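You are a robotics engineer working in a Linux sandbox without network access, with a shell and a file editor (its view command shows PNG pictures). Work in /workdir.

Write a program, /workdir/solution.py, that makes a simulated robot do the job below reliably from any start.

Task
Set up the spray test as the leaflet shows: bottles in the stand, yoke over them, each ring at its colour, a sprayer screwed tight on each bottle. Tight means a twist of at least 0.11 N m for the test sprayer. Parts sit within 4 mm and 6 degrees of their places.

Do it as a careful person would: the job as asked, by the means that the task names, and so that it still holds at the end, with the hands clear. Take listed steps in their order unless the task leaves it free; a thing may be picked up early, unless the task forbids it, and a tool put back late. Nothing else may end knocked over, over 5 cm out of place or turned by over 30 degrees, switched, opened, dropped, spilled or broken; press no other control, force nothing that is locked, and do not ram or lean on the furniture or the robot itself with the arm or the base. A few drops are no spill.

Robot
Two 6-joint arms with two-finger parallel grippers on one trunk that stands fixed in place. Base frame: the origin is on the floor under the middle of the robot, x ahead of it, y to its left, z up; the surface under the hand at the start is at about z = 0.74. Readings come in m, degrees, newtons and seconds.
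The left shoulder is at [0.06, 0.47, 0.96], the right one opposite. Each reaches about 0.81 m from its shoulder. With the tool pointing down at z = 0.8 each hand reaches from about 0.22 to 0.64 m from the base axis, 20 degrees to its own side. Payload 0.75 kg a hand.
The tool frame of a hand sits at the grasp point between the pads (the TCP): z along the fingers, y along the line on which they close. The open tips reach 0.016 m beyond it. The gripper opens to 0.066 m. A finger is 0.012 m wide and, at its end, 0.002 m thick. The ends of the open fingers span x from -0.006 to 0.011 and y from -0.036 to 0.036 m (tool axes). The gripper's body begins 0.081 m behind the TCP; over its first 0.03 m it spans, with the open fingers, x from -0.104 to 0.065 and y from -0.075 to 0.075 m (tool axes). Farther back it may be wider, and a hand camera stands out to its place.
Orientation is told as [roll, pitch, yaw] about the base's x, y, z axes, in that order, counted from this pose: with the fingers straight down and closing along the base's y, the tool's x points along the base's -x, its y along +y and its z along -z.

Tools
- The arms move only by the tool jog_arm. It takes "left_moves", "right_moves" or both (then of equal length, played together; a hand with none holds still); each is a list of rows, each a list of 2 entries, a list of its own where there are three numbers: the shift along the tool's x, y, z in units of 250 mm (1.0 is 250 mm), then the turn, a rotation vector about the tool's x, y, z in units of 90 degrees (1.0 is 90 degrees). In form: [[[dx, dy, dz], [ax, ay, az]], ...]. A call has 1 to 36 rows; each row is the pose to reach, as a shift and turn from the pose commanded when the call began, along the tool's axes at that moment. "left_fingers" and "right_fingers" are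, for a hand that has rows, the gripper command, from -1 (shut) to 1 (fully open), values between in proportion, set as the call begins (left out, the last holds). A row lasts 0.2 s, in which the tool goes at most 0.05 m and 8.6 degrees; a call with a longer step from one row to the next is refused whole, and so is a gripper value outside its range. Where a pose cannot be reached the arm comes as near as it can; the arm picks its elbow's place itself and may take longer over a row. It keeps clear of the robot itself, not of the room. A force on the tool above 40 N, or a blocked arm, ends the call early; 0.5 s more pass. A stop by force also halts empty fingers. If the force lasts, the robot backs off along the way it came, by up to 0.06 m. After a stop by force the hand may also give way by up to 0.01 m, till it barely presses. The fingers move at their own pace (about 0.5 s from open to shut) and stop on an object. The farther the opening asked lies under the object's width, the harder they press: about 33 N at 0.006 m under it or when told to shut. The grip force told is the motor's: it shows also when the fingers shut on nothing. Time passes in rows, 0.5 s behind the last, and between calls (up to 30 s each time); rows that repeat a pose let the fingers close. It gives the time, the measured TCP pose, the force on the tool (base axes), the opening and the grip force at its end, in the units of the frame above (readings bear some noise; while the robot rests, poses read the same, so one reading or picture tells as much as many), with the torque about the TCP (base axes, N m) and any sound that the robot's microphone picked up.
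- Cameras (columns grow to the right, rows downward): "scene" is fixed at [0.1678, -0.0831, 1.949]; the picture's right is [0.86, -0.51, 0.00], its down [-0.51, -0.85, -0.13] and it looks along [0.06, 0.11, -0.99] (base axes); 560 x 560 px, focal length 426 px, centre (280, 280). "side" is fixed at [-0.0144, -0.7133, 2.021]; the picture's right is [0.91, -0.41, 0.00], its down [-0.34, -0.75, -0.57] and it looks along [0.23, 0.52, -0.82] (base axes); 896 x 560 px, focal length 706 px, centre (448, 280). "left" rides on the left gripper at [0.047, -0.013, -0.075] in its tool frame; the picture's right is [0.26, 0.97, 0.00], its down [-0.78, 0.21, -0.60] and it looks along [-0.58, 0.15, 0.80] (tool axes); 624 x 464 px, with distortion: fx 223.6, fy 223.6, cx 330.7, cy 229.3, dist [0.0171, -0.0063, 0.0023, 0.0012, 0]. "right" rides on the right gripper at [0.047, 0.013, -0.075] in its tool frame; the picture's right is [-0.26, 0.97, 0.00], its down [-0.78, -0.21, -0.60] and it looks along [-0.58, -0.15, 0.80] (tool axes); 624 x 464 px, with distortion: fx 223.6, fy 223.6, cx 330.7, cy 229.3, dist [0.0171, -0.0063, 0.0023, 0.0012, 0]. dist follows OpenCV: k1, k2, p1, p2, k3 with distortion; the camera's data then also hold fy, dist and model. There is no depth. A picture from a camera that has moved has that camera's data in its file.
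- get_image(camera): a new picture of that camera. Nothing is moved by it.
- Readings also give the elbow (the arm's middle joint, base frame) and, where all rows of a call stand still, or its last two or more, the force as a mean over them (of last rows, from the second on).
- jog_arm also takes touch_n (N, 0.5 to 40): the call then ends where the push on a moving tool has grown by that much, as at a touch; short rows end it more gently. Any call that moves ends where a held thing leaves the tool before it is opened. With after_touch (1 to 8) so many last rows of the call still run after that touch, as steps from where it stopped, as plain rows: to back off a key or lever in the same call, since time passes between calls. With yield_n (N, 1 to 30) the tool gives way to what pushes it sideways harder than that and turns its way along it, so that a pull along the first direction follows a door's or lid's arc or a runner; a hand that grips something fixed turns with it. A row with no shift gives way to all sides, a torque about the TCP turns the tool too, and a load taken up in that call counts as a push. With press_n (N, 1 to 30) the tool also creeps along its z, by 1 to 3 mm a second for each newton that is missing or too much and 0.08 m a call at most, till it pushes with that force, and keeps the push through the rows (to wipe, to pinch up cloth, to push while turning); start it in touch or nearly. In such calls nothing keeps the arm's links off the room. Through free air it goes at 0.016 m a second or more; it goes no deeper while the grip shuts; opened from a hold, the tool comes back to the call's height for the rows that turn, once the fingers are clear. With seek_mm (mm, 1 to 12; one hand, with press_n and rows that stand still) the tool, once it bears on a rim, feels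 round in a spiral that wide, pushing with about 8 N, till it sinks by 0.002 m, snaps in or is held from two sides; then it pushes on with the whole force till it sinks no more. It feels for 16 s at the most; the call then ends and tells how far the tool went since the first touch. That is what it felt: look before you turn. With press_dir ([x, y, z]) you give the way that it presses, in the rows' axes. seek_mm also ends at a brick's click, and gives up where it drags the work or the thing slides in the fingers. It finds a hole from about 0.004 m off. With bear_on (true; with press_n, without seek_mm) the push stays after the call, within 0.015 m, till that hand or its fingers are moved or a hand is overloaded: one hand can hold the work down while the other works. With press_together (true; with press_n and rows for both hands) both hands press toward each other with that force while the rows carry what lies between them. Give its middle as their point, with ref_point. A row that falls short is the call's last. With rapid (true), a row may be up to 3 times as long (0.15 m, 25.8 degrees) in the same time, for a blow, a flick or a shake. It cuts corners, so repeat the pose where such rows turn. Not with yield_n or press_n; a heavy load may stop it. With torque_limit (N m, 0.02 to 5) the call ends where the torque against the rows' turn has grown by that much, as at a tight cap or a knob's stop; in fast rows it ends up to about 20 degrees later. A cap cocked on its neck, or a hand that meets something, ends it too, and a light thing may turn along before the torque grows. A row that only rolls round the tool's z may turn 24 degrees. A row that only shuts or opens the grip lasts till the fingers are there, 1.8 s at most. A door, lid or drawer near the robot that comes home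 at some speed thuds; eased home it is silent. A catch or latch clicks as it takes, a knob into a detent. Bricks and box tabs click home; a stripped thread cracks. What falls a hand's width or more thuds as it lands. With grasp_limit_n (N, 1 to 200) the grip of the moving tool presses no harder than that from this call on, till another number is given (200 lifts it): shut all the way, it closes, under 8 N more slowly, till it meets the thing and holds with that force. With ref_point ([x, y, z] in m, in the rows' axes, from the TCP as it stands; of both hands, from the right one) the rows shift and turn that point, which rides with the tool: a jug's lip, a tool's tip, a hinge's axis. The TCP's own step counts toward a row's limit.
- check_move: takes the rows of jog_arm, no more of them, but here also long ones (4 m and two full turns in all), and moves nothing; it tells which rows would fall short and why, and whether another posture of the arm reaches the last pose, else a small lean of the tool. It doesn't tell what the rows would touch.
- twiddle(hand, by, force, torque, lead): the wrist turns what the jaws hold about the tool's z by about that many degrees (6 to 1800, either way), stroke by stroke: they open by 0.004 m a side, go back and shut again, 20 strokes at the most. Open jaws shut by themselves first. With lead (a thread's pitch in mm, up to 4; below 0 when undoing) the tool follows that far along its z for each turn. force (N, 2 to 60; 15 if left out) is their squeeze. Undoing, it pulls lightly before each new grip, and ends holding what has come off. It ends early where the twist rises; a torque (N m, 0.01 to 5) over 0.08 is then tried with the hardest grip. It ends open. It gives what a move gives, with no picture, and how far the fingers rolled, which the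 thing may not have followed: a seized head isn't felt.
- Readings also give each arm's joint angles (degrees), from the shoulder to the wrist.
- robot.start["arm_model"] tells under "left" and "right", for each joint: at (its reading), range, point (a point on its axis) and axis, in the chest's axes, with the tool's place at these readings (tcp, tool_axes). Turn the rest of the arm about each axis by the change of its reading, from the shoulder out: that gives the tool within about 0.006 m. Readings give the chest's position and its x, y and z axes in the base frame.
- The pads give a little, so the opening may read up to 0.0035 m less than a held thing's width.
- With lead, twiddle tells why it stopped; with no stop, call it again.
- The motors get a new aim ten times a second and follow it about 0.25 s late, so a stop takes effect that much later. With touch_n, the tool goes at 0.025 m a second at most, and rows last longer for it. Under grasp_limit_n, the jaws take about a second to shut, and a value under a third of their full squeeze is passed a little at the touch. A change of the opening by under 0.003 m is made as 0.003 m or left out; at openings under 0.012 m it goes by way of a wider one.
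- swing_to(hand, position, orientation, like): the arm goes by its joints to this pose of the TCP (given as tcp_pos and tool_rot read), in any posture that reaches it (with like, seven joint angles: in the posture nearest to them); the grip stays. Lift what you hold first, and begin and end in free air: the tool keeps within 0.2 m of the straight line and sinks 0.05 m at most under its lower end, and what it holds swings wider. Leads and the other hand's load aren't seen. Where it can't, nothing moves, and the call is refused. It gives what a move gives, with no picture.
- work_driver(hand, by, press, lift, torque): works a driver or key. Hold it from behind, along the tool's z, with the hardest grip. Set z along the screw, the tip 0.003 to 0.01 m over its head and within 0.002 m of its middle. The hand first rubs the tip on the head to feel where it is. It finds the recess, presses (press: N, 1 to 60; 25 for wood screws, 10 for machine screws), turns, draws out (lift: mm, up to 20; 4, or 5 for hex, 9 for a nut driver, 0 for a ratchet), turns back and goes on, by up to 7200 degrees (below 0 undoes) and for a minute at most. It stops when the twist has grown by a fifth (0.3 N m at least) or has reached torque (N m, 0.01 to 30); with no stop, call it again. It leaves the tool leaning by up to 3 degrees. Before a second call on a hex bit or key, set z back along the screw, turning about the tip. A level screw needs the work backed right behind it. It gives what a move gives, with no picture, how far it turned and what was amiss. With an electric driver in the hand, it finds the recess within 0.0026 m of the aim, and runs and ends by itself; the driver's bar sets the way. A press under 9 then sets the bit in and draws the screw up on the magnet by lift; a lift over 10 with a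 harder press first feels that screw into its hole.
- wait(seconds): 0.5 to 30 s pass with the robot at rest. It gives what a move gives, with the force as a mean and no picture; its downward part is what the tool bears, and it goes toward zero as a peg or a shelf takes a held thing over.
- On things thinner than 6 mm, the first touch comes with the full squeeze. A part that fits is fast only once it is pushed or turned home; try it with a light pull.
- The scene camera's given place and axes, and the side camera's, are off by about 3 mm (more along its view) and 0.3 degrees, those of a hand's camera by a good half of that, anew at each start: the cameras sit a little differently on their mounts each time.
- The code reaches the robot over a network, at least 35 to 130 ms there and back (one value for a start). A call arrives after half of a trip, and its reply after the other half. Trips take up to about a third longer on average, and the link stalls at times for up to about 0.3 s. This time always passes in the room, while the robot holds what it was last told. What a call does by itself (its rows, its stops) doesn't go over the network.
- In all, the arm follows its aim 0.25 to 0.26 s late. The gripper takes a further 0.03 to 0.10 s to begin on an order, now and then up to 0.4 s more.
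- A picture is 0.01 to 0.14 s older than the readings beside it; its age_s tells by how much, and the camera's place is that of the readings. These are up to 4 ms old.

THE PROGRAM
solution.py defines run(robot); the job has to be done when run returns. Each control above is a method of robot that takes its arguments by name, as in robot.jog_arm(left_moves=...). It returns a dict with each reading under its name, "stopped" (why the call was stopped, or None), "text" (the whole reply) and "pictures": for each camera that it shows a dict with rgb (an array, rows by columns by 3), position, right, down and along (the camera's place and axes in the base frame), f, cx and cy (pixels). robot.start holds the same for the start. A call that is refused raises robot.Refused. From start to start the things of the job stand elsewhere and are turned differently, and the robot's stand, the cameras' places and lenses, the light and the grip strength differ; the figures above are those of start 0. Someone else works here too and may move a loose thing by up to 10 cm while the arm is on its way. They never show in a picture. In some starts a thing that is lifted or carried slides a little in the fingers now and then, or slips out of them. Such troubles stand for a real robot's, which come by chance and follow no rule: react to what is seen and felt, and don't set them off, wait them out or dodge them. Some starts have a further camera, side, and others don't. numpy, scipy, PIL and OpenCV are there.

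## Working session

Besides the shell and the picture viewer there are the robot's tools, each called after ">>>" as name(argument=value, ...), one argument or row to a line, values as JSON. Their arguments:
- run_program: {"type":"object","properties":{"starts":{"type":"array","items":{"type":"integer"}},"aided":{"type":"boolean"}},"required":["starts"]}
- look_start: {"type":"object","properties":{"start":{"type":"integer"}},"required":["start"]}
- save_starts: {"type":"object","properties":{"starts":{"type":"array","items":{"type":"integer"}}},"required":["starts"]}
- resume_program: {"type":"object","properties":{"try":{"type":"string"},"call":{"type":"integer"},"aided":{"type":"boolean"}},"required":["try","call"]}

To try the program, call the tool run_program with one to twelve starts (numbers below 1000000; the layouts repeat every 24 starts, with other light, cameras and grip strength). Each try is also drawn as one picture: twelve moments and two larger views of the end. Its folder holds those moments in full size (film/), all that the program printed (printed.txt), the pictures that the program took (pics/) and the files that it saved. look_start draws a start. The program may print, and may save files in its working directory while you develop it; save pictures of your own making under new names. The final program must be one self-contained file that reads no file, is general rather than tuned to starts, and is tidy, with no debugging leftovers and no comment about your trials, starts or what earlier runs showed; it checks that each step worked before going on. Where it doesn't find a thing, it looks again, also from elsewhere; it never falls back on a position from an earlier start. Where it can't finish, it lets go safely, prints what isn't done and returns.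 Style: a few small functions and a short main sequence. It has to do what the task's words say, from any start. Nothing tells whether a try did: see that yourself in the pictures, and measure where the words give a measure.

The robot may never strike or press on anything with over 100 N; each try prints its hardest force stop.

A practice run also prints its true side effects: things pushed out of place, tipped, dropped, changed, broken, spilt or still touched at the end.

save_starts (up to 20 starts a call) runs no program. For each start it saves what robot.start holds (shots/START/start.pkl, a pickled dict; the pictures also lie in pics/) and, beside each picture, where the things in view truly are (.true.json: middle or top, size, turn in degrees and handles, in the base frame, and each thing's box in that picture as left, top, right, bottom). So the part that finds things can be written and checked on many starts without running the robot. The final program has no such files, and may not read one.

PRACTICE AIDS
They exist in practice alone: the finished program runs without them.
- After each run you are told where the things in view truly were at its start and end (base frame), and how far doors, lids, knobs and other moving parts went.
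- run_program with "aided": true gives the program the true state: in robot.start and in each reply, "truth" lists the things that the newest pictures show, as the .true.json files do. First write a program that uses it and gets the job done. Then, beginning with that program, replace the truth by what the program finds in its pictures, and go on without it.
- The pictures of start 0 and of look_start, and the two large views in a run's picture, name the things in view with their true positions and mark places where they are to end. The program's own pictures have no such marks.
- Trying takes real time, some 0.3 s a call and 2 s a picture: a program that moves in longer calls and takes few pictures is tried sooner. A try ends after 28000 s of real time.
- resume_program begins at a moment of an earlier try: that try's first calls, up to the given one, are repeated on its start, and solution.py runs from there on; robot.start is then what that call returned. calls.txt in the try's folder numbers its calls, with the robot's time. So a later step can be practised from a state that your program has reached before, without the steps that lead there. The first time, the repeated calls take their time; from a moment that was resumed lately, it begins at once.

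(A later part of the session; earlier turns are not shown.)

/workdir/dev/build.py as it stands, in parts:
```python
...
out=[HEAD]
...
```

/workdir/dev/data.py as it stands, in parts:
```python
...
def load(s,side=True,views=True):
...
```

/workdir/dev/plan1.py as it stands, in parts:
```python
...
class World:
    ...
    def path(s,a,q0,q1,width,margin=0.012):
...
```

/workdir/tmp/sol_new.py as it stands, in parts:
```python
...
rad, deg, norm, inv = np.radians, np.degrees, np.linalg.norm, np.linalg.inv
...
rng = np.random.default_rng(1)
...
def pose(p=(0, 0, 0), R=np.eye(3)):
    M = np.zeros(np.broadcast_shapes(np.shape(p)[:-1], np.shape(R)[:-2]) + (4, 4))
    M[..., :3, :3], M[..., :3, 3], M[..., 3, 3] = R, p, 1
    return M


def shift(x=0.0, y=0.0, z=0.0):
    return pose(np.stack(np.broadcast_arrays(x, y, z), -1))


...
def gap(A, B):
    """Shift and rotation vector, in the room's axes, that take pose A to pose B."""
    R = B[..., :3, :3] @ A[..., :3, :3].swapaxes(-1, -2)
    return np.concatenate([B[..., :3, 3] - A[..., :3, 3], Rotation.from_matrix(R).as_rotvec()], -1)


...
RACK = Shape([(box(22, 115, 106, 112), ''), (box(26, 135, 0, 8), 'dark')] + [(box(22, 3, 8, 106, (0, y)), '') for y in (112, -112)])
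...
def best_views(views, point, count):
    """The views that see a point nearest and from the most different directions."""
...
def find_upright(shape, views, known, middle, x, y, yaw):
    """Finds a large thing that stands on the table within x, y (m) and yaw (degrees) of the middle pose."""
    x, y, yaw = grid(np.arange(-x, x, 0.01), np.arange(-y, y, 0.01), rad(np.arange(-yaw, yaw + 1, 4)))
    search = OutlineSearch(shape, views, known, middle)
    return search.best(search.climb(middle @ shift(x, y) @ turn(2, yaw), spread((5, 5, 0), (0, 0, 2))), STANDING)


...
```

>>> run_program(
  starts=[200,201,202,203,204,205,206,207,209,210],
)

```text
start 200: the program ran to its end; ended at 1247 s after 580 calls; force stops 0; side effects: none; picture: runs/035_start200/film.png
truly, at the start (base frame, m): neck yoke middle [0.456, 0.257, 0.76], turned -94.0 degrees; square test bottle middle [0.383, 0.462, 0.797], turned -67.0 degrees; blue lane ring middle [0.253, -0.374, 0.745], turned -22.0 degrees; square test bottle middle [0.262, 0.33, 0.797], turned -31.0 degrees; red lane ring middle [0.25, -0.082, 0.745], turned -49.0 degrees; square test bottle middle [0.312, 0.178, 0.797], turned -125.0 degrees; green lane ring middle [0.309, -0.459, 0.745], turned 74.0 degrees; square test bottle middle [0.26, 0.085, 0.797], turned -125.0 degrees; yellow lane ring middle [0.309, -0.205, 0.745], turned 126.0 degrees; test sprayer middle [0.437, -0.182, 0.756], turned 50.0 degrees; test sprayer middle [0.473, -0.285, 0.754], turned 15.0 degrees; test sprayer middle [0.534, -0.374, 0.755], turned -67.0 degrees; test sprayer middle [0.411, -0.469, 0.757], turned -9.0 degrees; leaflet middle [0.702, 0.008, 0.873], turned -80.0 degrees
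truly, at the end (base frame, m): neck yoke middle [0.391, -0.02, 0.853], turned -90.0 degrees; square test bottle middle [0.336, 0.034, 0.807], turned -92.0 degrees; blue lane ring middle [0.445, 0.034, 0.844], turned 125.0 degrees; square test bottle middle [0.336, -0.074, 0.807], turned -93.0 degrees; red lane ring middle [0.444, -0.073, 0.844], turned 170.0 degrees; square test bottle middle [0.444, 0.034, 0.807], turned -92.0 degrees; green lane ring middle [0.336, 0.035, 0.844], turned 5.0 degrees; square test bottle middle [0.444, -0.074, 0.807], turned 178.0 degrees; yellow lane ring middle [0.337, -0.074, 0.844], turned 133.0 degrees; test sprayer middle [0.34, 0.04, 0.837], turned 149.0 degrees; test sprayer middle [0.335, -0.067, 0.837], turned -174.0 degrees; test sprayer middle [0.44, -0.068, 0.837], turned -144.0 degrees; test sprayer middle [0.45, 0.03, 0.837], turned 58.0 degrees
The spray test is set up.

start 201: the program ran to its end; ended at 1310 s after 632 calls; force stops 1, the hardest at 40 N; side effects: none; picture: runs/035_start201/film.png
truly, at the start (base frame, m): neck yoke middle [0.445, 0.327, 0.76], turned -96.0 degrees; square test bottle middle [0.355, 0.538, 0.797], turned -4.0 degrees; blue lane ring middle [0.262, -0.277, 0.745], turned -71.0 degrees; square test bottle middle [0.257, 0.374, 0.797], turned 176.0 degrees; red lane ring middle [0.256, -0.108, 0.745], turned -117.0 degrees; square test bottle middle [0.298, 0.303, 0.797], turned -94.0 degrees; green lane ring middle [0.313, -0.422, 0.745], turned -84.0 degrees; square test bottle middle [0.261, 0.228, 0.797], turned 180.0 degrees; yellow lane ring middle [0.335, -0.247, 0.745], turned -62.0 degrees; test sprayer middle [0.413, -0.138, 0.765],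 turned -161.0 degrees; test sprayer middle [0.512, -0.255, 0.754], turned 0.0 degrees; test sprayer middle [0.413, -0.303, 0.837], turned -90.0 degrees; test sprayer middle [0.43, -0.395, 0.771], turned 11.0 degrees; leaflet middle [0.668, 0.127, 0.873], turned -85.0 degrees
truly, at the end (base frame, m): neck yoke middle [0.39, 0.029, 0.853], turned -90.0 degrees; square test bottle middle [0.336, -0.024, 0.807], turned -93.0 degrees; blue lane ring middle [0.444, 0.083, 0.844], turned 81.0 degrees; square test bottle middle [0.336, 0.084, 0.807], turned 179.0 degrees; red lane ring middle [0.443, -0.024, 0.844], turned -176.0 degrees; square test bottle middle [0.444, 0.084, 0.807], turned -92.0 degrees; green lane ring middle [0.336, 0.083, 0.844], turned 125.0 degrees; square test bottle middle [0.444, -0.024, 0.807], turned 178.0 degrees; yellow lane ring middle [0.336, -0.025, 0.844], turned -100.0 degrees; test sprayer middle [0.341, -0.03, 0.837], turned 40.0 degrees; test sprayer middle [0.343, 0.083, 0.837], turned 87.0 degrees; test sprayer middle [0.44, 0.09, 0.837], turned -143.0 degrees; test sprayer middle [0.448, -0.018, 0.837], turned 149.0 degrees
Setback: the yoke is not where it should be
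The spray test is set up.

start 202: the program ran to its end; ended at 1229 s after 557 calls; force stops 0; side effects: none; picture: runs/035_start202/film.png
truly, at the start (base frame, m): neck yoke middle [0.445, 0.425, 0.76], turned -81.0 degrees; square test bottle middle [0.298, 0.53, 0.797], turned -72.0 degrees; blue lane ring middle [0.26, -0.285, 0.745], turned -62.0 degrees; square test bottle middle [0.281, 0.442, 0.797], turned -64.0 degrees; red lane ring middle [0.31, -0.09, 0.745], turned -56.0 degrees; square test bottle middle [0.326, 0.254, 0.797], turned -89.0 degrees; green lane ring middle [0.343, -0.403, 0.745], turned -148.0 degrees; square test bottle middle [0.257, 0.246, 0.797], turned -158.0 degrees; yellow lane ring middle [0.304, -0.188, 0.745], turned -77.0 degrees; test sprayer middle [0.498, -0.166, 0.757], turned 65.0 degrees; test sprayer middle [0.413, -0.197, 0.837], turned -90.0 degrees; test sprayer middle [0.413, -0.253, 0.837], turned -90.0 degrees; test sprayer middle [0.494, -0.348, 0.757], turned -111.0 degrees; leaflet middle [0.669, 0.08, 0.873], turned -90.0 degrees
truly, at the end (base frame, m): neck yoke middle [0.391, 0.08, 0.853], turned -90.0 degrees; square test bottle middle [0.336, 0.134, 0.807], turned 177.0 degrees; blue lane ring middle [0.445, 0.133, 0.844], turned -144.0 degrees; square test bottle middle [0.336, 0.026, 0.807], turned -92.0 degrees; red lane ring middle [0.445, 0.026, 0.844], turned -10.0 degrees; square test bottle middle [0.444, 0.026, 0.807], turned -2.0 degrees; green lane ring middle [0.337, 0.134, 0.844], turned 140.0 degrees; square test bottle middle [0.444, 0.134, 0.807], turned 178.0 degrees; yellow lane ring middle [0.337, 0.026, 0.844], turned 65.0 degrees; test sprayer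 middle [0.44, 0.128, 0.837], turned -37.0 degrees; test sprayer middle [0.438, 0.03, 0.837], turned -129.0 degrees; test sprayer middle [0.33, 0.138, 0.837], turned -129.0 degrees; test sprayer middle [0.335, 0.033, 0.837], turned -174.0 degrees
The spray test is set up.

start 203: the program ran to its end; ended at 1553 s after 697 calls; force stops 0; side effects: none; picture: runs/035_start203/film.png
truly, at the start (base frame, m): neck yoke middle [0.561, 0.456, 0.76], turned 176.0 degrees; square test bottle middle [0.288, 0.612, 0.797], turned -88.0 degrees; blue lane ring middle [0.282, -0.258, 0.745], turned 52.0 degrees; square test bottle middle [0.344, 0.504, 0.797], turned -121.0 degrees; red lane ring middle [0.265, -0.017, 0.745], turned -154.0 degrees; square test bottle middle [0.265, 0.312, 0.797], turned -66.0 degrees; green lane ring middle [0.326, -0.36, 0.745], turned 71.0 degrees; square test bottle middle [0.352, 0.401, 0.797], turned -12.0 degrees; yellow lane ring middle [0.268, -0.142, 0.745], turned -12.0 degrees; test sprayer middle [0.413, -0.091, 0.837], turned -90.0 degrees; test sprayer middle [0.413, -0.147, 0.837], turned -90.0 degrees; test sprayer middle [0.543, -0.237, 0.757], turned 166.0 degrees; test sprayer middle [0.457, -0.351, 0.757], turned 22.0 degrees; leaflet middle [0.616, 0.074, 0.873], turned -98.0 degrees
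truly, at the end (base frame, m): neck yoke middle [0.39, 0.129, 0.853], turned -90.0 degrees; blue lane ring middle [0.444, 0.183, 0.844], turned -99.0 degrees; square test bottle middle [0.336, 0.076, 0.807], turned 178.0 degrees; red lane ring middle [0.444, 0.076, 0.844], turned 171.0 degrees; square test bottle middle [0.444, 0.076, 0.807], turned -92.0 degrees; green lane ring middle [0.336, 0.184, 0.844], turned -159.0 degrees; square test bottle middle [0.444, 0.184, 0.807], turned -2.0 degrees; yellow lane ring middle [0.336, 0.076, 0.844], turned -90.0 degrees; test sprayer middle [0.332, 0.19, 0.837], turned -142.0 degrees; test sprayer middle [0.451, 0.077, 0.837], turned 96.0 degrees; test sprayer middle [0.343, 0.074, 0.837], turned 71.0 degrees; test sprayer middle [0.44, 0.178, 0.837], turned -39.0 degrees
Setback: the rack is not to be seen
The spray test is set up.

start 204: the program ran to its end; ended at 1231 s after 583 calls; force stops 0; side effects: none; picture: runs/035_start204/film.png
truly, at the start (base frame, m): neck yoke middle [0.446, 0.262, 0.76], turned -80.0 degrees; square test bottle middle [0.267, 0.416, 0.797], turned -149.0 degrees; blue lane ring middle [0.255, -0.25, 0.745], turned -168.0 degrees; square test bottle middle [0.279, 0.342, 0.797], turned -112.0 degrees; red lane ring middle [0.276, -0.185, 0.745], turned -137.0 degrees; square test bottle middle [0.285, 0.223, 0.797], turned 163.0 degrees; green lane ring middle [0.281, -0.338, 0.745], turned 115.0 degrees; square test bottle middle [0.244, 0.143, 0.797], turned 165.0 degrees; yellow lane ring middle [0.32, -0.259, 0.745], turned 46.0 degrees; test sprayer middle [0.468, -0.135, 0.757], turned 9.0 degrees; test sprayer middle [0.53, -0.217, 0.757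], turned -116.0 degrees; test sprayer middle [0.413, -0.353, 0.837], turned -90.0 degrees; test sprayer middle [0.506, -0.38, 0.757], turned 11.0 degrees; leaflet middle [0.669, -0.02, 0.873], turned -90.0 degrees
truly, at the end (base frame, m): neck yoke middle [0.391, -0.02, 0.853], turned -90.0 degrees; square test bottle middle [0.336, 0.034, 0.807], turned 178.0 degrees; blue lane ring middle [0.444, 0.034, 0.844], turned 80.0 degrees; square test bottle middle [0.336, -0.074, 0.807], turned 178.0 degrees; red lane ring middle [0.444, -0.074, 0.844], turned -130.0 degrees; square test bottle middle [0.444, 0.034, 0.807], turned 177.0 degrees; green lane ring middle [0.337, 0.034, 0.844], turned -130.0 degrees; square test bottle middle [0.444, -0.074, 0.807], turned 87.0 degrees; yellow lane ring middle [0.337, -0.074, 0.844], turned 48.0 degrees; test sprayer middle [0.338, -0.067, 0.837], turned 163.0 degrees; test sprayer middle [0.343, 0.033, 0.837], turned 79.0 degrees; test sprayer middle [0.438, 0.039, 0.837], turned -130.0 degrees; test sprayer middle [0.443, -0.067, 0.837], turned -169.0 degrees
The spray test is set up.

start 205: the program ran to its end; ended at 1173 s after 559 calls; force stops 0; side effects: none; picture: runs/035_start205/film.png
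truly, at the start (base frame, m): neck yoke middle [0.419, 0.298, 0.76], turned 83.0 degrees; square test bottle middle [0.261, 0.484, 0.797], turned -60.0 degrees; blue lane ring middle [0.249, -0.345, 0.745], turned -66.0 degrees; square test bottle middle [0.26, 0.391, 0.797], turned -98.0 degrees; red lane ring middle [0.267, -0.137, 0.745], turned 95.0 degrees; square test bottle middle [0.279, 0.265, 0.797], turned -84.0 degrees; green lane ring middle [0.36, -0.408, 0.745], turned 18.0 degrees; square test bottle middle [0.257, 0.165, 0.797], turned -66.0 degrees; yellow lane ring middle [0.268, -0.264, 0.745], turned 0.0 degrees; test sprayer middle [0.467, -0.107, 0.755], turned 90.0 degrees; test sprayer middle [0.499, -0.199, 0.752], turned 2.0 degrees; test sprayer middle [0.413, -0.303, 0.837], turned -90.0 degrees; test sprayer middle [0.501, -0.352, 0.757], turned -90.0 degrees
truly, at the end (base frame, m): neck yoke middle [0.391, 0.03, 0.853], turned -90.0 degrees; square test bottle middle [0.336, 0.084, 0.807], turned -92.0 degrees; blue lane ring middle [0.444, 0.084, 0.844], turned 81.0 degrees; square test bottle middle [0.336, -0.024, 0.807], turned -93.0 degrees; red lane ring middle [0.445, -0.023, 0.844], turned 35.0 degrees; square test bottle middle [0.444, 0.084, 0.807], turned -92.0 degrees; green lane ring middle [0.336, 0.085, 0.844], turned 5.0 degrees; square test bottle middle [0.444, -0.024, 0.807], turned -92.0 degrees; yellow lane ring middle [0.337, -0.023, 0.844], turned 20.0 degrees; test sprayer middle [0.446, -0.017, 0.837], turned 164.0 degrees; test sprayer middle [0.343, 0.082, 0.837], turned 71.0 degrees; test sprayer middle [0.439, 0.089, 0.837], turned -136.0 degrees; test sprayer middle [0.335, -0.017, 0.837], turned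 -175.0 degrees
The spray test is set up.

start 206: the program ran to its end; ended at 1490 s after 684 calls; force stops 0; side effects: none; picture: runs/035_start206/film.png
truly, at the start (base frame, m): neck yoke middle [0.393, 0.325, 0.76], turned -103.0 degrees; square test bottle middle [0.282, 0.534, 0.797], turned 119.0 degrees; blue lane ring middle [0.27, -0.34, 0.745], turned 165.0 degrees; square test bottle middle [0.249, 0.403, 0.797], turned 177.0 degrees; red lane ring middle [0.222, -0.176, 0.745], turned 55.0 degrees; square test bottle middle [0.245, 0.294, 0.797], turned -80.0 degrees; green lane ring middle [0.28, -0.414, 0.745], turned 144.0 degrees; square test bottle middle [0.215, 0.178, 0.797], turned 77.0 degrees; yellow lane ring middle [0.206, -0.262, 0.745], turned -92.0 degrees; test sprayer middle [0.365, -0.135, 0.771], turned -139.0 degrees; test sprayer middle [0.461, -0.254, 0.757], turned 101.0 degrees; test sprayer middle [0.345, -0.318, 0.757], turned 75.0 degrees; test sprayer middle [0.382, -0.401, 0.757], turned 12.0 degrees
truly, at the end (base frame, m): neck yoke middle [0.341, 0.03, 0.853], turned -90.0 degrees; square test bottle middle [0.286, -0.024, 0.807], turned -2.0 degrees; blue lane ring middle [0.394, 0.084, 0.844], turned 141.0 degrees; square test bottle middle [0.394, 0.084, 0.807], turned 178.0 degrees; red lane ring middle [0.394, -0.024, 0.844], turned -56.0 degrees; square test bottle middle [0.394, -0.024, 0.807], turned 177.0 degrees; green lane ring middle [0.286, 0.085, 0.844], turned -54.0 degrees; square test bottle middle [0.286, 0.084, 0.807], turned 178.0 degrees; yellow lane ring middle [0.287, -0.024, 0.844], turned 170.0 degrees; test sprayer middle [0.289, -0.017, 0.837], turned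 157.0 degrees; test sprayer middle [0.392, -0.017, 0.837], turned -168.0 degrees; test sprayer middle [0.393, 0.091, 0.837], turned -175.0 degrees; test sprayer middle [0.293, 0.085, 0.837], turned 97.0 degrees
Setback: the right arm was stopped: stopped in row 5 (right hand): the held thing left the tool; the commanded pose is now the measured one
Setback: the right arm was stopped: stopped in row 5 (right hand): the arm was blocked; the commanded pose is now the measured one
Setback: the sprayer is not where it should be
Setback: the right arm was stopped: stopped in row 5 (right hand): the held thing left the tool; the commanded pose is now the measured one
The spray test is set up.

start 207: the program ran to its end; ended at 1351 s after 640 calls; force stops 0; side effects: none; picture: runs/035_start207/film.png
truly, at the start (base frame, m): neck yoke middle [0.451, 0.382, 0.76], turned -81.0 degrees; square test bottle middle [0.278, 0.56, 0.797], turned 11.0 degrees; blue lane ring middle [0.338, -0.179, 0.745], turned -24.0 degrees; square test bottle middle [0.274, 0.352, 0.797], turned -99.0 degrees; red lane ring middle [0.325, -0.096, 0.745], turned -135.0 degrees; square test bottle middle [0.31, 0.282, 0.797], turned -88.0 degrees; green lane ring middle [0.293, -0.277, 0.745], turned 120.0 degrees; square test bottle middle [0.244, 0.265, 0.797], turned -7.0 degrees; yellow lane ring middle [0.255, -0.144, 0.745], turned 28.0 degrees; test sprayer middle [0.437, -0.081, 0.756], turned -75.0 degrees; test sprayer middle [0.508, -0.119, 0.752], turned -23.0 degrees; test sprayer middle [0.413, -0.253, 0.837], turned -90.0 degrees; test sprayer middle [0.516, -0.297, 0.757], turned -74.0 degrees
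truly, at the end (base frame, m): neck yoke middle [0.391, 0.08, 0.853], turned -90.0 degrees; square test bottle middle [0.336, 0.134, 0.807], turned -92.0 degrees; blue lane ring middle [0.444, 0.134, 0.844], turned 83.0 degrees; square test bottle middle [0.336, 0.026, 0.807], turned -92.0 degrees; red lane ring middle [0.445, 0.026, 0.844], turned -100.0 degrees; square test bottle middle [0.444, 0.026, 0.807], turned 178.0 degrees; green lane ring middle [0.337, 0.134, 0.844], turned -129.0 degrees; square test bottle middle [0.444, 0.134, 0.807], turned 0.0 degrees; yellow lane ring middle [0.336, 0.027, 0.844], turned 51.0 degrees; test sprayer middle [0.343, 0.135, 0.837], turned 95.0 degrees; test sprayer middle [0.335, 0.033, 0.837], turned -174.0 degrees; test sprayer middle [0.44, 0.14, 0.837], turned -149.0 degrees; test sprayer middle [0.451, 0.027, 0.837], turned 97.0 degrees
The spray test is set up.

start 209: the program ran to its end; ended at 1412 s after 660 calls; force stops 0; side effects: none; picture: runs/035_start209/film.png
truly, at the start (base frame, m): neck yoke middle [0.48, 0.43, 0.76], turned -84.0 degrees; square test bottle middle [0.488, 0.61, 0.797], turned -48.0 degrees; blue lane ring middle [0.347, -0.196, 0.745], turned -177.0 degrees; square test bottle middle [0.337, 0.492, 0.797], turned 65.0 degrees; red lane ring middle [0.3, 0.017, 0.745], turned 23.0 degrees; square test bottle middle [0.328, 0.405, 0.797], turned -94.0 degrees; green lane ring middle [0.322, -0.314, 0.745], turned 152.0 degrees; square test bottle middle [0.312, 0.321, 0.797], turned -160.0 degrees; yellow lane ring middle [0.327, -0.122, 0.745], turned -75.0 degrees; test sprayer middle [0.459, -0.002, 0.812], turned 117.0 degrees; test sprayer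 middle [0.463, -0.147, 0.837], turned -90.0 degrees; test sprayer middle [0.341, -0.201, 0.769], turned -33.0 degrees; test sprayer middle [0.494, -0.239, 0.765], turned -32.0 degrees; leaflet middle [0.706, 0.189, 0.873], turned -84.0 degrees
truly, at the end (base frame, m): neck yoke middle [0.441, 0.13, 0.853], turned -90.0 degrees; square test bottle middle [0.494, 0.076, 0.807], turned -2.0 degrees; blue lane ring middle [0.495, 0.184, 0.844], turned -61.0 degrees; square test bottle middle [0.386, 0.076, 0.807], turned -2.0 degrees; red lane ring middle [0.495, 0.076, 0.844], turned 20.0 degrees; square test bottle middle [0.386, 0.184, 0.807], turned -92.0 degrees; green lane ring middle [0.387, 0.184, 0.844], turned -145.0 degrees; square test bottle middle [0.494, 0.184, 0.807], turned 178.0 degrees; yellow lane ring middle [0.386, 0.076, 0.844], turned 65.0 degrees; test sprayer middle [0.488, 0.187, 0.837], turned -115.0 degrees; test sprayer middle [0.491, 0.083, 0.837], turned -159.0 degrees; test sprayer middle [0.392, 0.188, 0.837], turned 119.0 degrees; test sprayer middle [0.385, 0.083, 0.837], turned -174.0 degrees
Setback: the left arm was stopped: stopped in row 4 (left hand): the held thing left the tool; the commanded pose is now the measured one
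The spray test is set up.

start 210: the program ran to its end; ended at 1536 s after 695 calls; force stops 0; side effects: none; picture: runs/035_start210/film.png
truly, at the start (base frame, m): neck yoke middle [0.559, 0.356, 0.76], turned -113.0 degrees; square test bottle middle [0.378, 0.495, 0.797], turned -26.0 degrees; blue lane ring middle [0.355, -0.286, 0.745], turned -40.0 degrees; square test bottle middle [0.378, 0.349, 0.797], turned -159.0 degrees; red lane ring middle [0.348, -0.082, 0.745], turned -120.0 degrees; square test bottle middle [0.378, 0.271, 0.797], turned 141.0 degrees; green lane ring middle [0.435, -0.403, 0.745], turned -58.0 degrees; square test bottle middle [0.351, 0.17, 0.797], turned -157.0 degrees; yellow lane ring middle [0.42, -0.22, 0.745], turned -91.0 degrees; test sprayer middle [0.403, -0.079, 0.757], turned -21.0 degrees; test sprayer middle [0.416, -0.198, 0.774], turned -36.0 degrees; test sprayer middle [0.513, -0.253, 0.837], turned -90.0 degrees; test sprayer middle [0.453, -0.359, 0.755], turned 175.0 degrees
truly, at the end (base frame, m): neck yoke middle [0.49, 0.079, 0.853], turned -90.0 degrees; square test bottle middle [0.436, 0.134, 0.807], turned -92.0 degrees; blue lane ring middle [0.544, 0.134, 0.844], turned -67.0 degrees; square test bottle middle [0.544, 0.134, 0.807], turned 178.0 degrees; red lane ring middle [0.544, 0.026, 0.844], turned -159.0 degrees; square test bottle middle [0.436, 0.026, 0.807], turned 88.0 degrees; green lane ring middle [0.436, 0.133, 0.844], turned 65.0 degrees; square test bottle middle [0.544, 0.026, 0.807], turned 88.0 degrees; yellow lane ring middle [0.436, 0.025, 0.844], turned 38.0 degrees; test sprayer middle [0.443, 0.137, 0.837], turned 111.0 degrees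; test sprayer middle [0.543, 0.127, 0.837], turned -10.0 degrees; test sprayer middle [0.539, 0.031, 0.837], turned -137.0 degrees; test sprayer middle [0.443, 0.024, 0.837], turned 76.0 degrees
Setback: the right arm was stopped: stopped in row 6 (right hand): the held thing left the tool; the commanded pose is now the measured one
Setback: the green ring is not where it should be
Setback: the sprayer does not come tight
The spray test is set up.
```

```bash
cd /workdir; ls runs/035_start203 runs/035_start203/film; ls runs/035_start203/pics | head -80; ls runs | head -40; ls tmp/*.png | head -80
```

```text
runs/035_start203:
calls.txt
film
film.png
pics
printed.txt
solution.py

runs/035_start203/film:
00_0s.png
01_47s.png
02_94s.png
03_150s.png
04_234s.png
05_371s.png
06_508s.png
07_706s.png
08_882s.png
09_1093s.png
10_1282s.png
11_1553s.png
000_left.json
000_left.png
000_right.json
000_right.png
000_scene.json
000_scene.png
000_side.json
000_side.png
007_scene.json
007_scene.png
008_side.json
008_side.png
011_left.json
011_left.png
014_left.json
014_left.png
016_left.json
016_left.png
019_left.json
019_left.png
022_left.json
022_left.png
024_left.json
024_left.png
027_left.json
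027_left.png
031_left.json
031_left.png
035_left.json
035_left.png
038_left.json
038_left.png
040_left.json
040_left.png
043_left.json
043_left.png
046_left.json
046_left.png
048_left.json
048_left.png
051_left.json
051_left.png
056_right.json
056_right.png
058_right.json
058_right.png
060_right.json
060_right.png
062_right.json
062_right.png
064_right.json
064_right.png
067_right.json
067_right.png
069_right.json
069_right.png
071_right.json
071_right.png
073_right.json
073_right.png
076_right.json
076_right.png
078_right.json
078_right.png
081_right.json
081_right.png
083_right.json
083_right.png
086_right.json
086_right.png
088_right.json
088_right.png
091_scene.json
091_scene.png
092_side.json
092_side.png
093_scene.json
093_scene.png
094_side.json
094_side.png
003_start6
004_start6
005_start0
005_start1
005_start10
005_start11
005_start2
005_start3
005_start4
005_start5
005_start6
005_start7
005_start8
005_start9
006_start33
006_start57
006_start81
006_start9
007_start10
008_start9
010_start33
010_start57
010_start81
010_start9
011_start57
012_start9
013_start9
014_start9
015_start9
016_start9
017_start9
018_start9
019_start9
020_start9
021_start33
021_start9
022_start33
022_start9
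023_start0
023_start1
tmp/a.png
tmp/b.png
tmp/m.png
tmp/p2.png
tmp/sc0.png
tmp/sc1.png
tmp/side0.png
```

View /workdir/runs/035_start210/film.png

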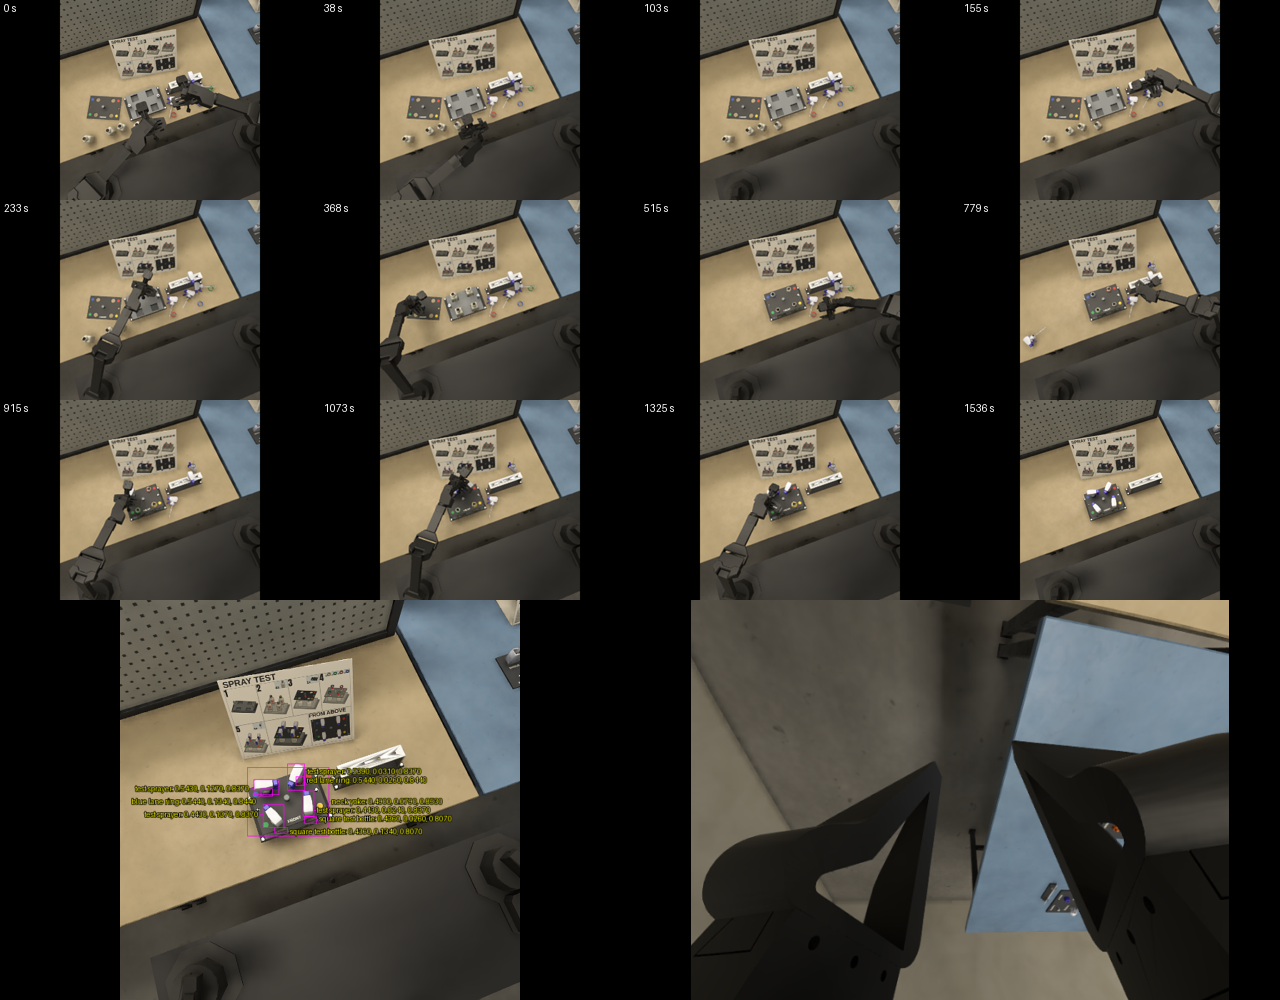

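```bash
cd /workdir; export OMP_NUM_THREADS=1 OPENBLAS_NUM_THREADS=1; cat runs/035_start203/pics/056_right.json; head -c 600 runs/035_start203/calls.txt; cat dev/fake.py; cat dev/sim.py; cat dev/again.py; cat dev/freeze.py
```

```text
{"position": [0.4887, -0.036, 1.0534], "right": [0.9377, 0.3112, -0.1545], "down": [0.2909, -0.9463, -0.1406], "along": [-0.1901, 0.0868, -0.9779], "f": 223.6, "cx": 330.7, "cy": 229.3, "fy": 223.6, "dist": [0.0171, -0.0063, 0.0023, 0.0012, 0], "model": "radial", "age_s": 0.101}1 0.8 s swing_to
2 6.3 s jog_arm
3 7.1 s swing_to
4 13.1 s jog_arm
5 13.3 s get_image
6 13.4 s get_image
7 20.9 s jog_arm
8 21.0 s get_image
9 26.1 s jog_arm
10 26.2 s get_image
11 29.5 s jog_arm
12 29.6 s get_image
13 32.8 s jog_arm
14 33.0 s get_image
15 39.0 s jog_arm
16 39.1 s get_image
17 43.2 s jog_arm
18 43.3 s get_image
19 47.0 s jog_arm
20 47.1 s get_image
21 52.6 s jog_arm
22 56.6 s jog_arm
23 56.7 s get_image
24 63.7 s jog_arm
25 66.3 s jog_arm
26 66.4 s get_image
27 73.8 s jog_arm
28 73.9 s get_image
29 77.2 s jog_arm
30 77.3 s get_image
31 80.7 s jog_arm
32 80.8 s get_image
33 85.import sys,pickle,time; sys.path[:0]=['/workdir/src','/workdir/dev']
import rec
from viz import *
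class Still:
    """robot that only answers get_image from stored pictures"""
    Refused=RuntimeError
    def __init__(s,start,pics): s.start=start; s.pics=pics
    def get_image(s,camera): return {'pictures':{camera:s.pics[camera]}}
from a_core import *
class Kin(Still):
    """ideal kinematic robot"""
    def __init__(s,start,pics=None):
        s.start=start; s.pics=pics or start['pictures']; s.rows=0; s.calls=0
        s.q={h:rad(np.delete(start[h+'_joint angles'],2)) for h in('left','right')}; s.w={'left':.066,'right':.066}; s.F={'left':np.diag([1,-1,1,1.]),'right':np.eye(4)}
    def M(s,h): return s.F[h]@chain(s.q[h])[6]@s.F[h]
    def set(s,h,M):
        q=posture(s.F[h]@M@s.F[h])
        if np.isnan(q).any(): return False
        s.q[h]=q; return True
    def reply(s,text=''):
        r={'stopped':None,'text':text}; s.calls+=1
        for h in s.q:
            M=s.M(h); r.update({h+'_joint angles':np.insert(deg(s.q[h]),2,0),h+'_gripper_width':s.w[h],h+'_gripper_force':0,h+'_ft_force':[0,0,0],h+'_tcp_pos':M[:3,3],h+'_tool_rot':Rotation.from_matrix((M@DOWN)[:3,:3]).as_euler('xyz',degrees=True)})
        return r
    def swing_to(s,hand,position,orientation,like=None):
        s.set(hand,pose(position,Rotation.from_euler('xyz',orientation,degrees=True).as_matrix())@DOWN); return s.reply()
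    def wait(s,seconds): return s.reply()
    def fingers(s,h,w): s.w[h]=w
    def moved(s,h): pass
    def jog_arm(s,**k):
        for h in s.q:
            if h+'_moves' in k:
                if h+'_fingers' in k: s.fingers(h,(k[h+'_fingers']+1)/2*.066)
                M0=s.M(h); assert 1<=len(k[h+'_moves'])<=36
                for d,a in k[h+'_moves']:
                    s.rows+=1
                    if not s.set(h,M0@nudge(pose(),np.r_[np.array(d)*.25,np.array(a)*np.pi/2])): return s.reply('out of reach')
                    s.moved(h)
        return s.reply()
    def get_image(s,camera):
        p=dict(s.pics[camera])
        if camera in s.q:
            from c_vision import camera_pose
            q=rad(np.delete(s.start[camera+'_joint angles'],2)); M=s.M(camera)@inv(s.F[camera]@chain(q)[6]@s.F[camera])@camera_pose(p)
            p.update(position=M[:3,3],right=M[:3,0],down=M[:3,1],along=M[:3,2])
        return {'pictures':{camera:p}}
"""planning-only simulation: ideal arm, perfect sight with a little noise"""
import sys,builtins,time; sys.path[:0]=['/workdir/src','/workdir/dev']
from data import *
builtins.show=lambda *a:None; builtins.judge=lambda *a:None
import d_arm,h_move,i_screw,j_main,g_plan
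from j_main import *
d_arm.friction_band=lambda q:(np.zeros(6),np.zeros(6))
noise=np.random.default_rng(5)
def jiggle(M,c,mm,dg): return nudge(pose(c),noise.normal(size=6)*spread(mm,dg))@pose(-c)@M
def locate(cell,part,view,*a): part.pose=jiggle(part.pose,part.middle(),(.6,.6,.3),.4)
def inspect(cell,arm):
    arm.load.pose=jiggle(arm.load.pose,arm.tool()[:3,3],.5,.7); arm.grasp=inv(arm.load.pose)@arm.tool()
def find_missing(cell):
    for p in missing(cell): p.pose=p.last
def tighten(cell,s):
    st=plan_stroke(cell,s); arm,tools=st.arm,st.tools; cell.go(arm,arm.solve(shift(z=.04)@tools[0])); arm.grip(0); arm.feel(tools[0])
    tools=tools[:st.idle+int((THREAD-s.turned)/NOTCH)+4]; k,_=crank(arm,tools,200); g=min(NOTCH*(k-st.idle),THREAD-s.turned)
    arm.follow(arm.solve(tools[max(k-3,0):k][::-1]),0.008,0.0); arm.line(shift(z=.04)@arm.tool(arm.goal)); arm.grip(OPEN); s.pose=s.pose@turn(2,-g); s.turned+=g; s.tight=s.turned>THREAD-.001; builtins.note('cranked',arm.side,180-deg(lean(tools[0])))
h_move.locate=locate; h_move.inspect=inspect; h_move.drift=lambda *a:np.zeros(3); j_main.find_missing=find_missing; j_main.tighten=tighten
def setup(s):
    cell,truth=load(s,views=False); cell.parts=list_parts(); cell.unseen=[]
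    for p,(n,M) in zip(cell.parts,pickle.load(open(f'/workdir/tmp/parts{s}.pkl','rb'))): p.pose=M
    r=cell.robot; cell.picture=lambda c:None
    for a in cell.arms: a.robot=r; r.q[a.side]=PARKED.copy(); a.read(r.reply()); a.goal=a.q; a.aim=a.nominal(a.q); a.sure=True
    st={'w':0}; f0=h_move.fetch
    def fetch(cell,move):
        st['w']=move.grip.width-.001
        try: f0(cell,move)
        finally: st['w']=0
    j_main.fetch=fetch
    r.fingers=lambda h,w:r.w.__setitem__(h,max(w,st['w']))
    return cell
def play(s,verbose=False,cell=None):
    cell=cell or setup(s); out=[]
    def note(*a):
        t=' '.join(map(str,a))
        if verbose and not t.startswith('  '): print(t)
        if t.startswith('=== move'):
            if len(out)>90: raise SystemExit
            out.append(' %s%s%s%s:%s'%('!' if a[2]=='ASIDE' else '',a[1][0].upper() if 'ring' not in a[1] else a[1][0],a[3][0],a[5] or '',a[6][5:]))
        if t.startswith('deliver') and a[1]!='goal': out.append('~' if a[1]=='spot' else '<')
        if t.lower().startswith('setback'): out.append(' [%s]'%t)
        if t.startswith('cranked'): out.append('@%s%.0f'%(a[1][0],a[2]))
    builtins.note=note; t=time.time(); pr=builtins.print
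    try: j_main.print=lambda *a:None; j_main.Cell=lambda r:cell; j_main.run(cell.robot)
    except SystemExit: out.append(' LOOP')
    print(s,'FAIL' if open_steps(cell) else 'ok','%.0fs calls %d'%(time.time()-t,cell.robot.calls),''.join(out),flush=True); return cell
if __name__=='__main__':
    for s in sys.argv[1:]: play(int(s.rstrip('v')),s.endswith('v'))
"""replays a run with its own code and recorded replies; saves the state at every locate/inspect/cranked picture: again.py dir"""
import sys,pickle,builtins,os
d=sys.argv[1]; sys.path[:0]=[d+'/src']
import numpy as np
def calls(path):
    with open(path+'/calls.pkl','rb') as f:
        while True:
            try: yield pickle.load(f)
            except EOFError: return
class Again:
    Refused=KeyError
    def __init__(s): s.it=calls(d); s.start=next(s.it)[2]; s.n=0
    def __getattr__(s,name):
        def call(**kw):
            nm,k,r=next(s.it); s.n+=1; s.last=r
            assert nm==name and all(np.allclose(kw[x],k[x],atol=1e-3) for x in kw if x.endswith('moves')),(s.n,nm,name)
            return r
        return call
builtins.note=builtins.show=builtins.judge=lambda *a:None
import j_main,h_move,i_screw
if '--drops' in os.environ.get('FZ',''):
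    sys.path.append('/workdir/dev'); import inject; os.chdir(d); inject.install(dict(bottle=.35,yoke=.5,ring=.25,sprayer=.3))
r=Again(); out=open(d+'/cases.pkl','wb')
def state(cell,kind,part,arm=None):
    return dict(kind=kind,n=r.n,part=cell.parts.index(part),parts=[(p.pose,p.last) for p in cell.parts],fixtures=[f.pose for f in cell.fixtures],tints=cell.tints,fixed=cell.fixed,
        arms=[(a.q,a.errors,a.width,a.mount) for a in cell.arms],arm=arm and cell.arms.index(arm),grip=arm and arm.hold and j_main.GRIPS[arm.hold.shape].index(arm.hold))
i0,l0=h_move.inspect,h_move.locate
def inspect(cell,arm):
    S=state(cell,'inspect',arm.load,arm); part=arm.load
    try: return i0(cell,arm)
    finally: S.update(n=r.n,picture=r.last['pictures'],after=part.pose); pickle.dump(S,out)
def locate(cell,part,view,*a):
    S=state(cell,'locate',part,view.camera)
    try: return l0(cell,part,view,*a)
    finally: S.update(picture=r.last['pictures'],after=part.pose); pickle.dump(S,out)
h_move.inspect,h_move.locate=inspect,locate
import resource
j_main.run(r); print(d,'replayed',r.n,'peak MB',resource.getrusage(0).ru_maxrss//1024)
"""freeze.py run func n1 n2 ...: replays a run with its own code and pickles the cell at the first entry of func at or after each call number.
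thaw(path) loads it under the present code."""
import sys,pickle,builtins,os
import numpy as np
def table():
    import j_main as J
    T={k:getattr(J,k) for k in 'STAND RACK LEAFLET BOTTLE YOKE SPRAYER FINGER PALM LIMB PLATFORM'.split()}
    T.update({'ring'+k:v for k,v in J.RINGS.items()})
    for k,sh in list(T.items()):
        for i,g in enumerate(J.GRIPS.get(sh,[])): T['%s/%d'%(k,i)]=g
    return T
def thaw(path,robot=None):
    T=table(); T['robot']=robot
    class U(pickle.Unpickler):
        def persistent_load(s,k): return T[k]
    cell=U(open(path,'rb')).load()
    for v in cell.views:
        v.depths={}
    return cell
if __name__=='__main__':
    d='/workdir/runs/'+sys.argv[1]; sys.path[:0]=[d+'/src']; func=sys.argv[2]; ns=sorted(map(int,sys.argv[3:]))
    def calls(path):
        with open(path+'/calls.pkl','rb') as f:
            while True:
                try: yield pickle.load(f)
                except EOFError: return
    class Again:
        Refused=KeyError
        def __init__(s): s.it=calls(d); s.start=next(s.it)[2]; s.n=0
        def __getattr__(s,name):
            def call(**kw):
                nm,k,r=next(s.it); s.n+=1; s.last=r
                assert nm==name and all(np.allclose(kw[x],k[x],atol=1e-3) for x in kw if x.endswith('moves')),(s.n,nm,name)
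                return r
            return call
    builtins.note=builtins.show=builtins.judge=lambda *a:None
    import j_main
    if '--drops' in os.environ.get('FZ',''):
        sys.path.append('/workdir/dev'); import inject; os.chdir(d); inject.install(dict(bottle=.35,yoke=.5,ring=.25,sprayer=.3))
    r=Again(); ids={id(v):k for k,v in table().items()}; ids[id(r)]='robot'
    class P(pickle.Pickler):
        def persistent_id(s,o): return ids.get(id(o))
    f0=getattr(j_main,func)
    def f(cell,*a,**k):
        if r.n>=ns[0]:
            path='/workdir/tmp/fz_%s_%d.pkl'%(sys.argv[1],ns.pop(0)); P(open(path,'wb')).dump(cell); print(path,r.n)
            if not ns: os._exit(0)
        return f0(cell,*a,**k)
    for m in list(sys.modules.values()):
        if getattr(m,'__file__',None) and d in m.__file__ and getattr(m,func,None) is f0: setattr(m,func,f)
    j_main.run(r)
```

```bash
cd /workdir; export OMP_NUM_THREADS=1 OPENBLAS_NUM_THREADS=1
cat > tmp/t58.py <<'E'
import sys,builtins,time; sys.path[:0]=['/workdir/src','/workdir/dev']
from data import *
from j_main import *
builtins.note=builtins.show=builtins.judge=lambda *a:None
np.set_printoptions(precision=1,suppress=True)
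for s in map(int,sys.argv[1:]):
    cell,truth=load(s); ref=cell.fixtures.pop(1).pose; allv=list(cell.views); out=[]
    for rep in range(10):
        cell.views=[v for v in allv if isinstance(v.camera,str) or rng.random()<.6]
        middle=cell.stand.pose@shift(rng.uniform(-.005,.005),-.3+rng.uniform(-.005,.005))
        views=best_views(cell.views,middle[:3,3]+.06*Z,7)
        r=find_upright(RACK,views,cell.fixtures,middle,.1,.1,12); g=gap(ref,r.pose)
        out.append('%.2f'%r.share+('' if norm(g[:2])<.003 else '(%s)'%(g[:2]*1000)))
    print(s,*out,flush=True)
E
(python tmp/t58.py $(seq 0 11) > tmp/a.txt 2>&1 &  python tmp/t58.py $(seq 12 23) > tmp/b.txt 2>&1; wait); cat tmp/a.txt tmp/b.txt
```

```text
0 0.72 0.73 0.70 0.70 0.72 0.72 0.75 0.73 0.75 0.69
1 0.72 0.66 0.70 0.70 0.72 0.73 0.67 0.70 0.72 0.70
2 0.68 0.68 0.67 0.67 0.69 0.67 0.67 0.67 0.66 0.65
3 0.69 0.69 0.72 0.78 0.74 0.72 0.74 0.70 0.76 0.69
4 0.62 0.64 0.62 0.65 0.67 0.65 0.68 0.64 0.69 0.64
5 0.65 0.68 0.65 0.64 0.71 0.68 0.67 0.70 0.65 0.68
6 0.66 0.67 0.64 0.66 0.66 0.69 0.76 0.66 0.63 0.60
7 0.66 0.66 0.67 0.70 0.71 0.73 0.73 0.67 0.70 0.70
8 0.72 0.67 0.70 0.69 0.67 0.68 0.69 0.63 0.70 0.67
9 0.60 0.61 0.67 0.63 0.62 0.65 0.58 0.61 0.62 0.62
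10 0.74 0.67 0.66 0.67 0.68 0.67 0.67 0.71 0.66 0.68
11 0.55 0.58 0.63 0.56 0.56 0.60 0.54 0.62 0.54 0.58
12 0.69 0.72 0.67 0.69 0.65 0.65 0.66 0.67 0.66 0.65
13 0.72 0.67 0.68 0.66 0.68 0.72 0.69 0.68 0.65 0.71
14 0.63 0.61 0.62 0.62 0.62 0.65 0.62 0.66 0.65 0.62
15 0.70 0.69 0.75 0.73 0.69 0.73 0.71 0.69 0.73 0.76
16 0.64 0.70 0.72 0.65 0.68 0.65 0.63 0.69 0.69 0.62
17 0.68 0.66 0.72 0.65 0.67 0.68 0.63 0.70 0.68 0.73
18 0.69 0.64 0.62 0.65 0.67 0.61 0.63 0.60 0.61 0.64
19 0.68 0.64 0.59 0.63 0.64 0.67 0.62 0.62 0.65 0.67
20 0.72 0.69 0.71 0.69 0.64 0.68 0.64 0.68 0.71 0.65
21 0.62 0.63 0.71 0.68 0.64 0.64 0.62 0.64 0.67 0.66
22 0.70 0.68 0.70 0.70 0.77 0.70 0.70 0.76 0.69 0.71
23 0.69 0.76 0.70 0.73 0.70 0.70 0.76 0.75 0.71 0.71
```

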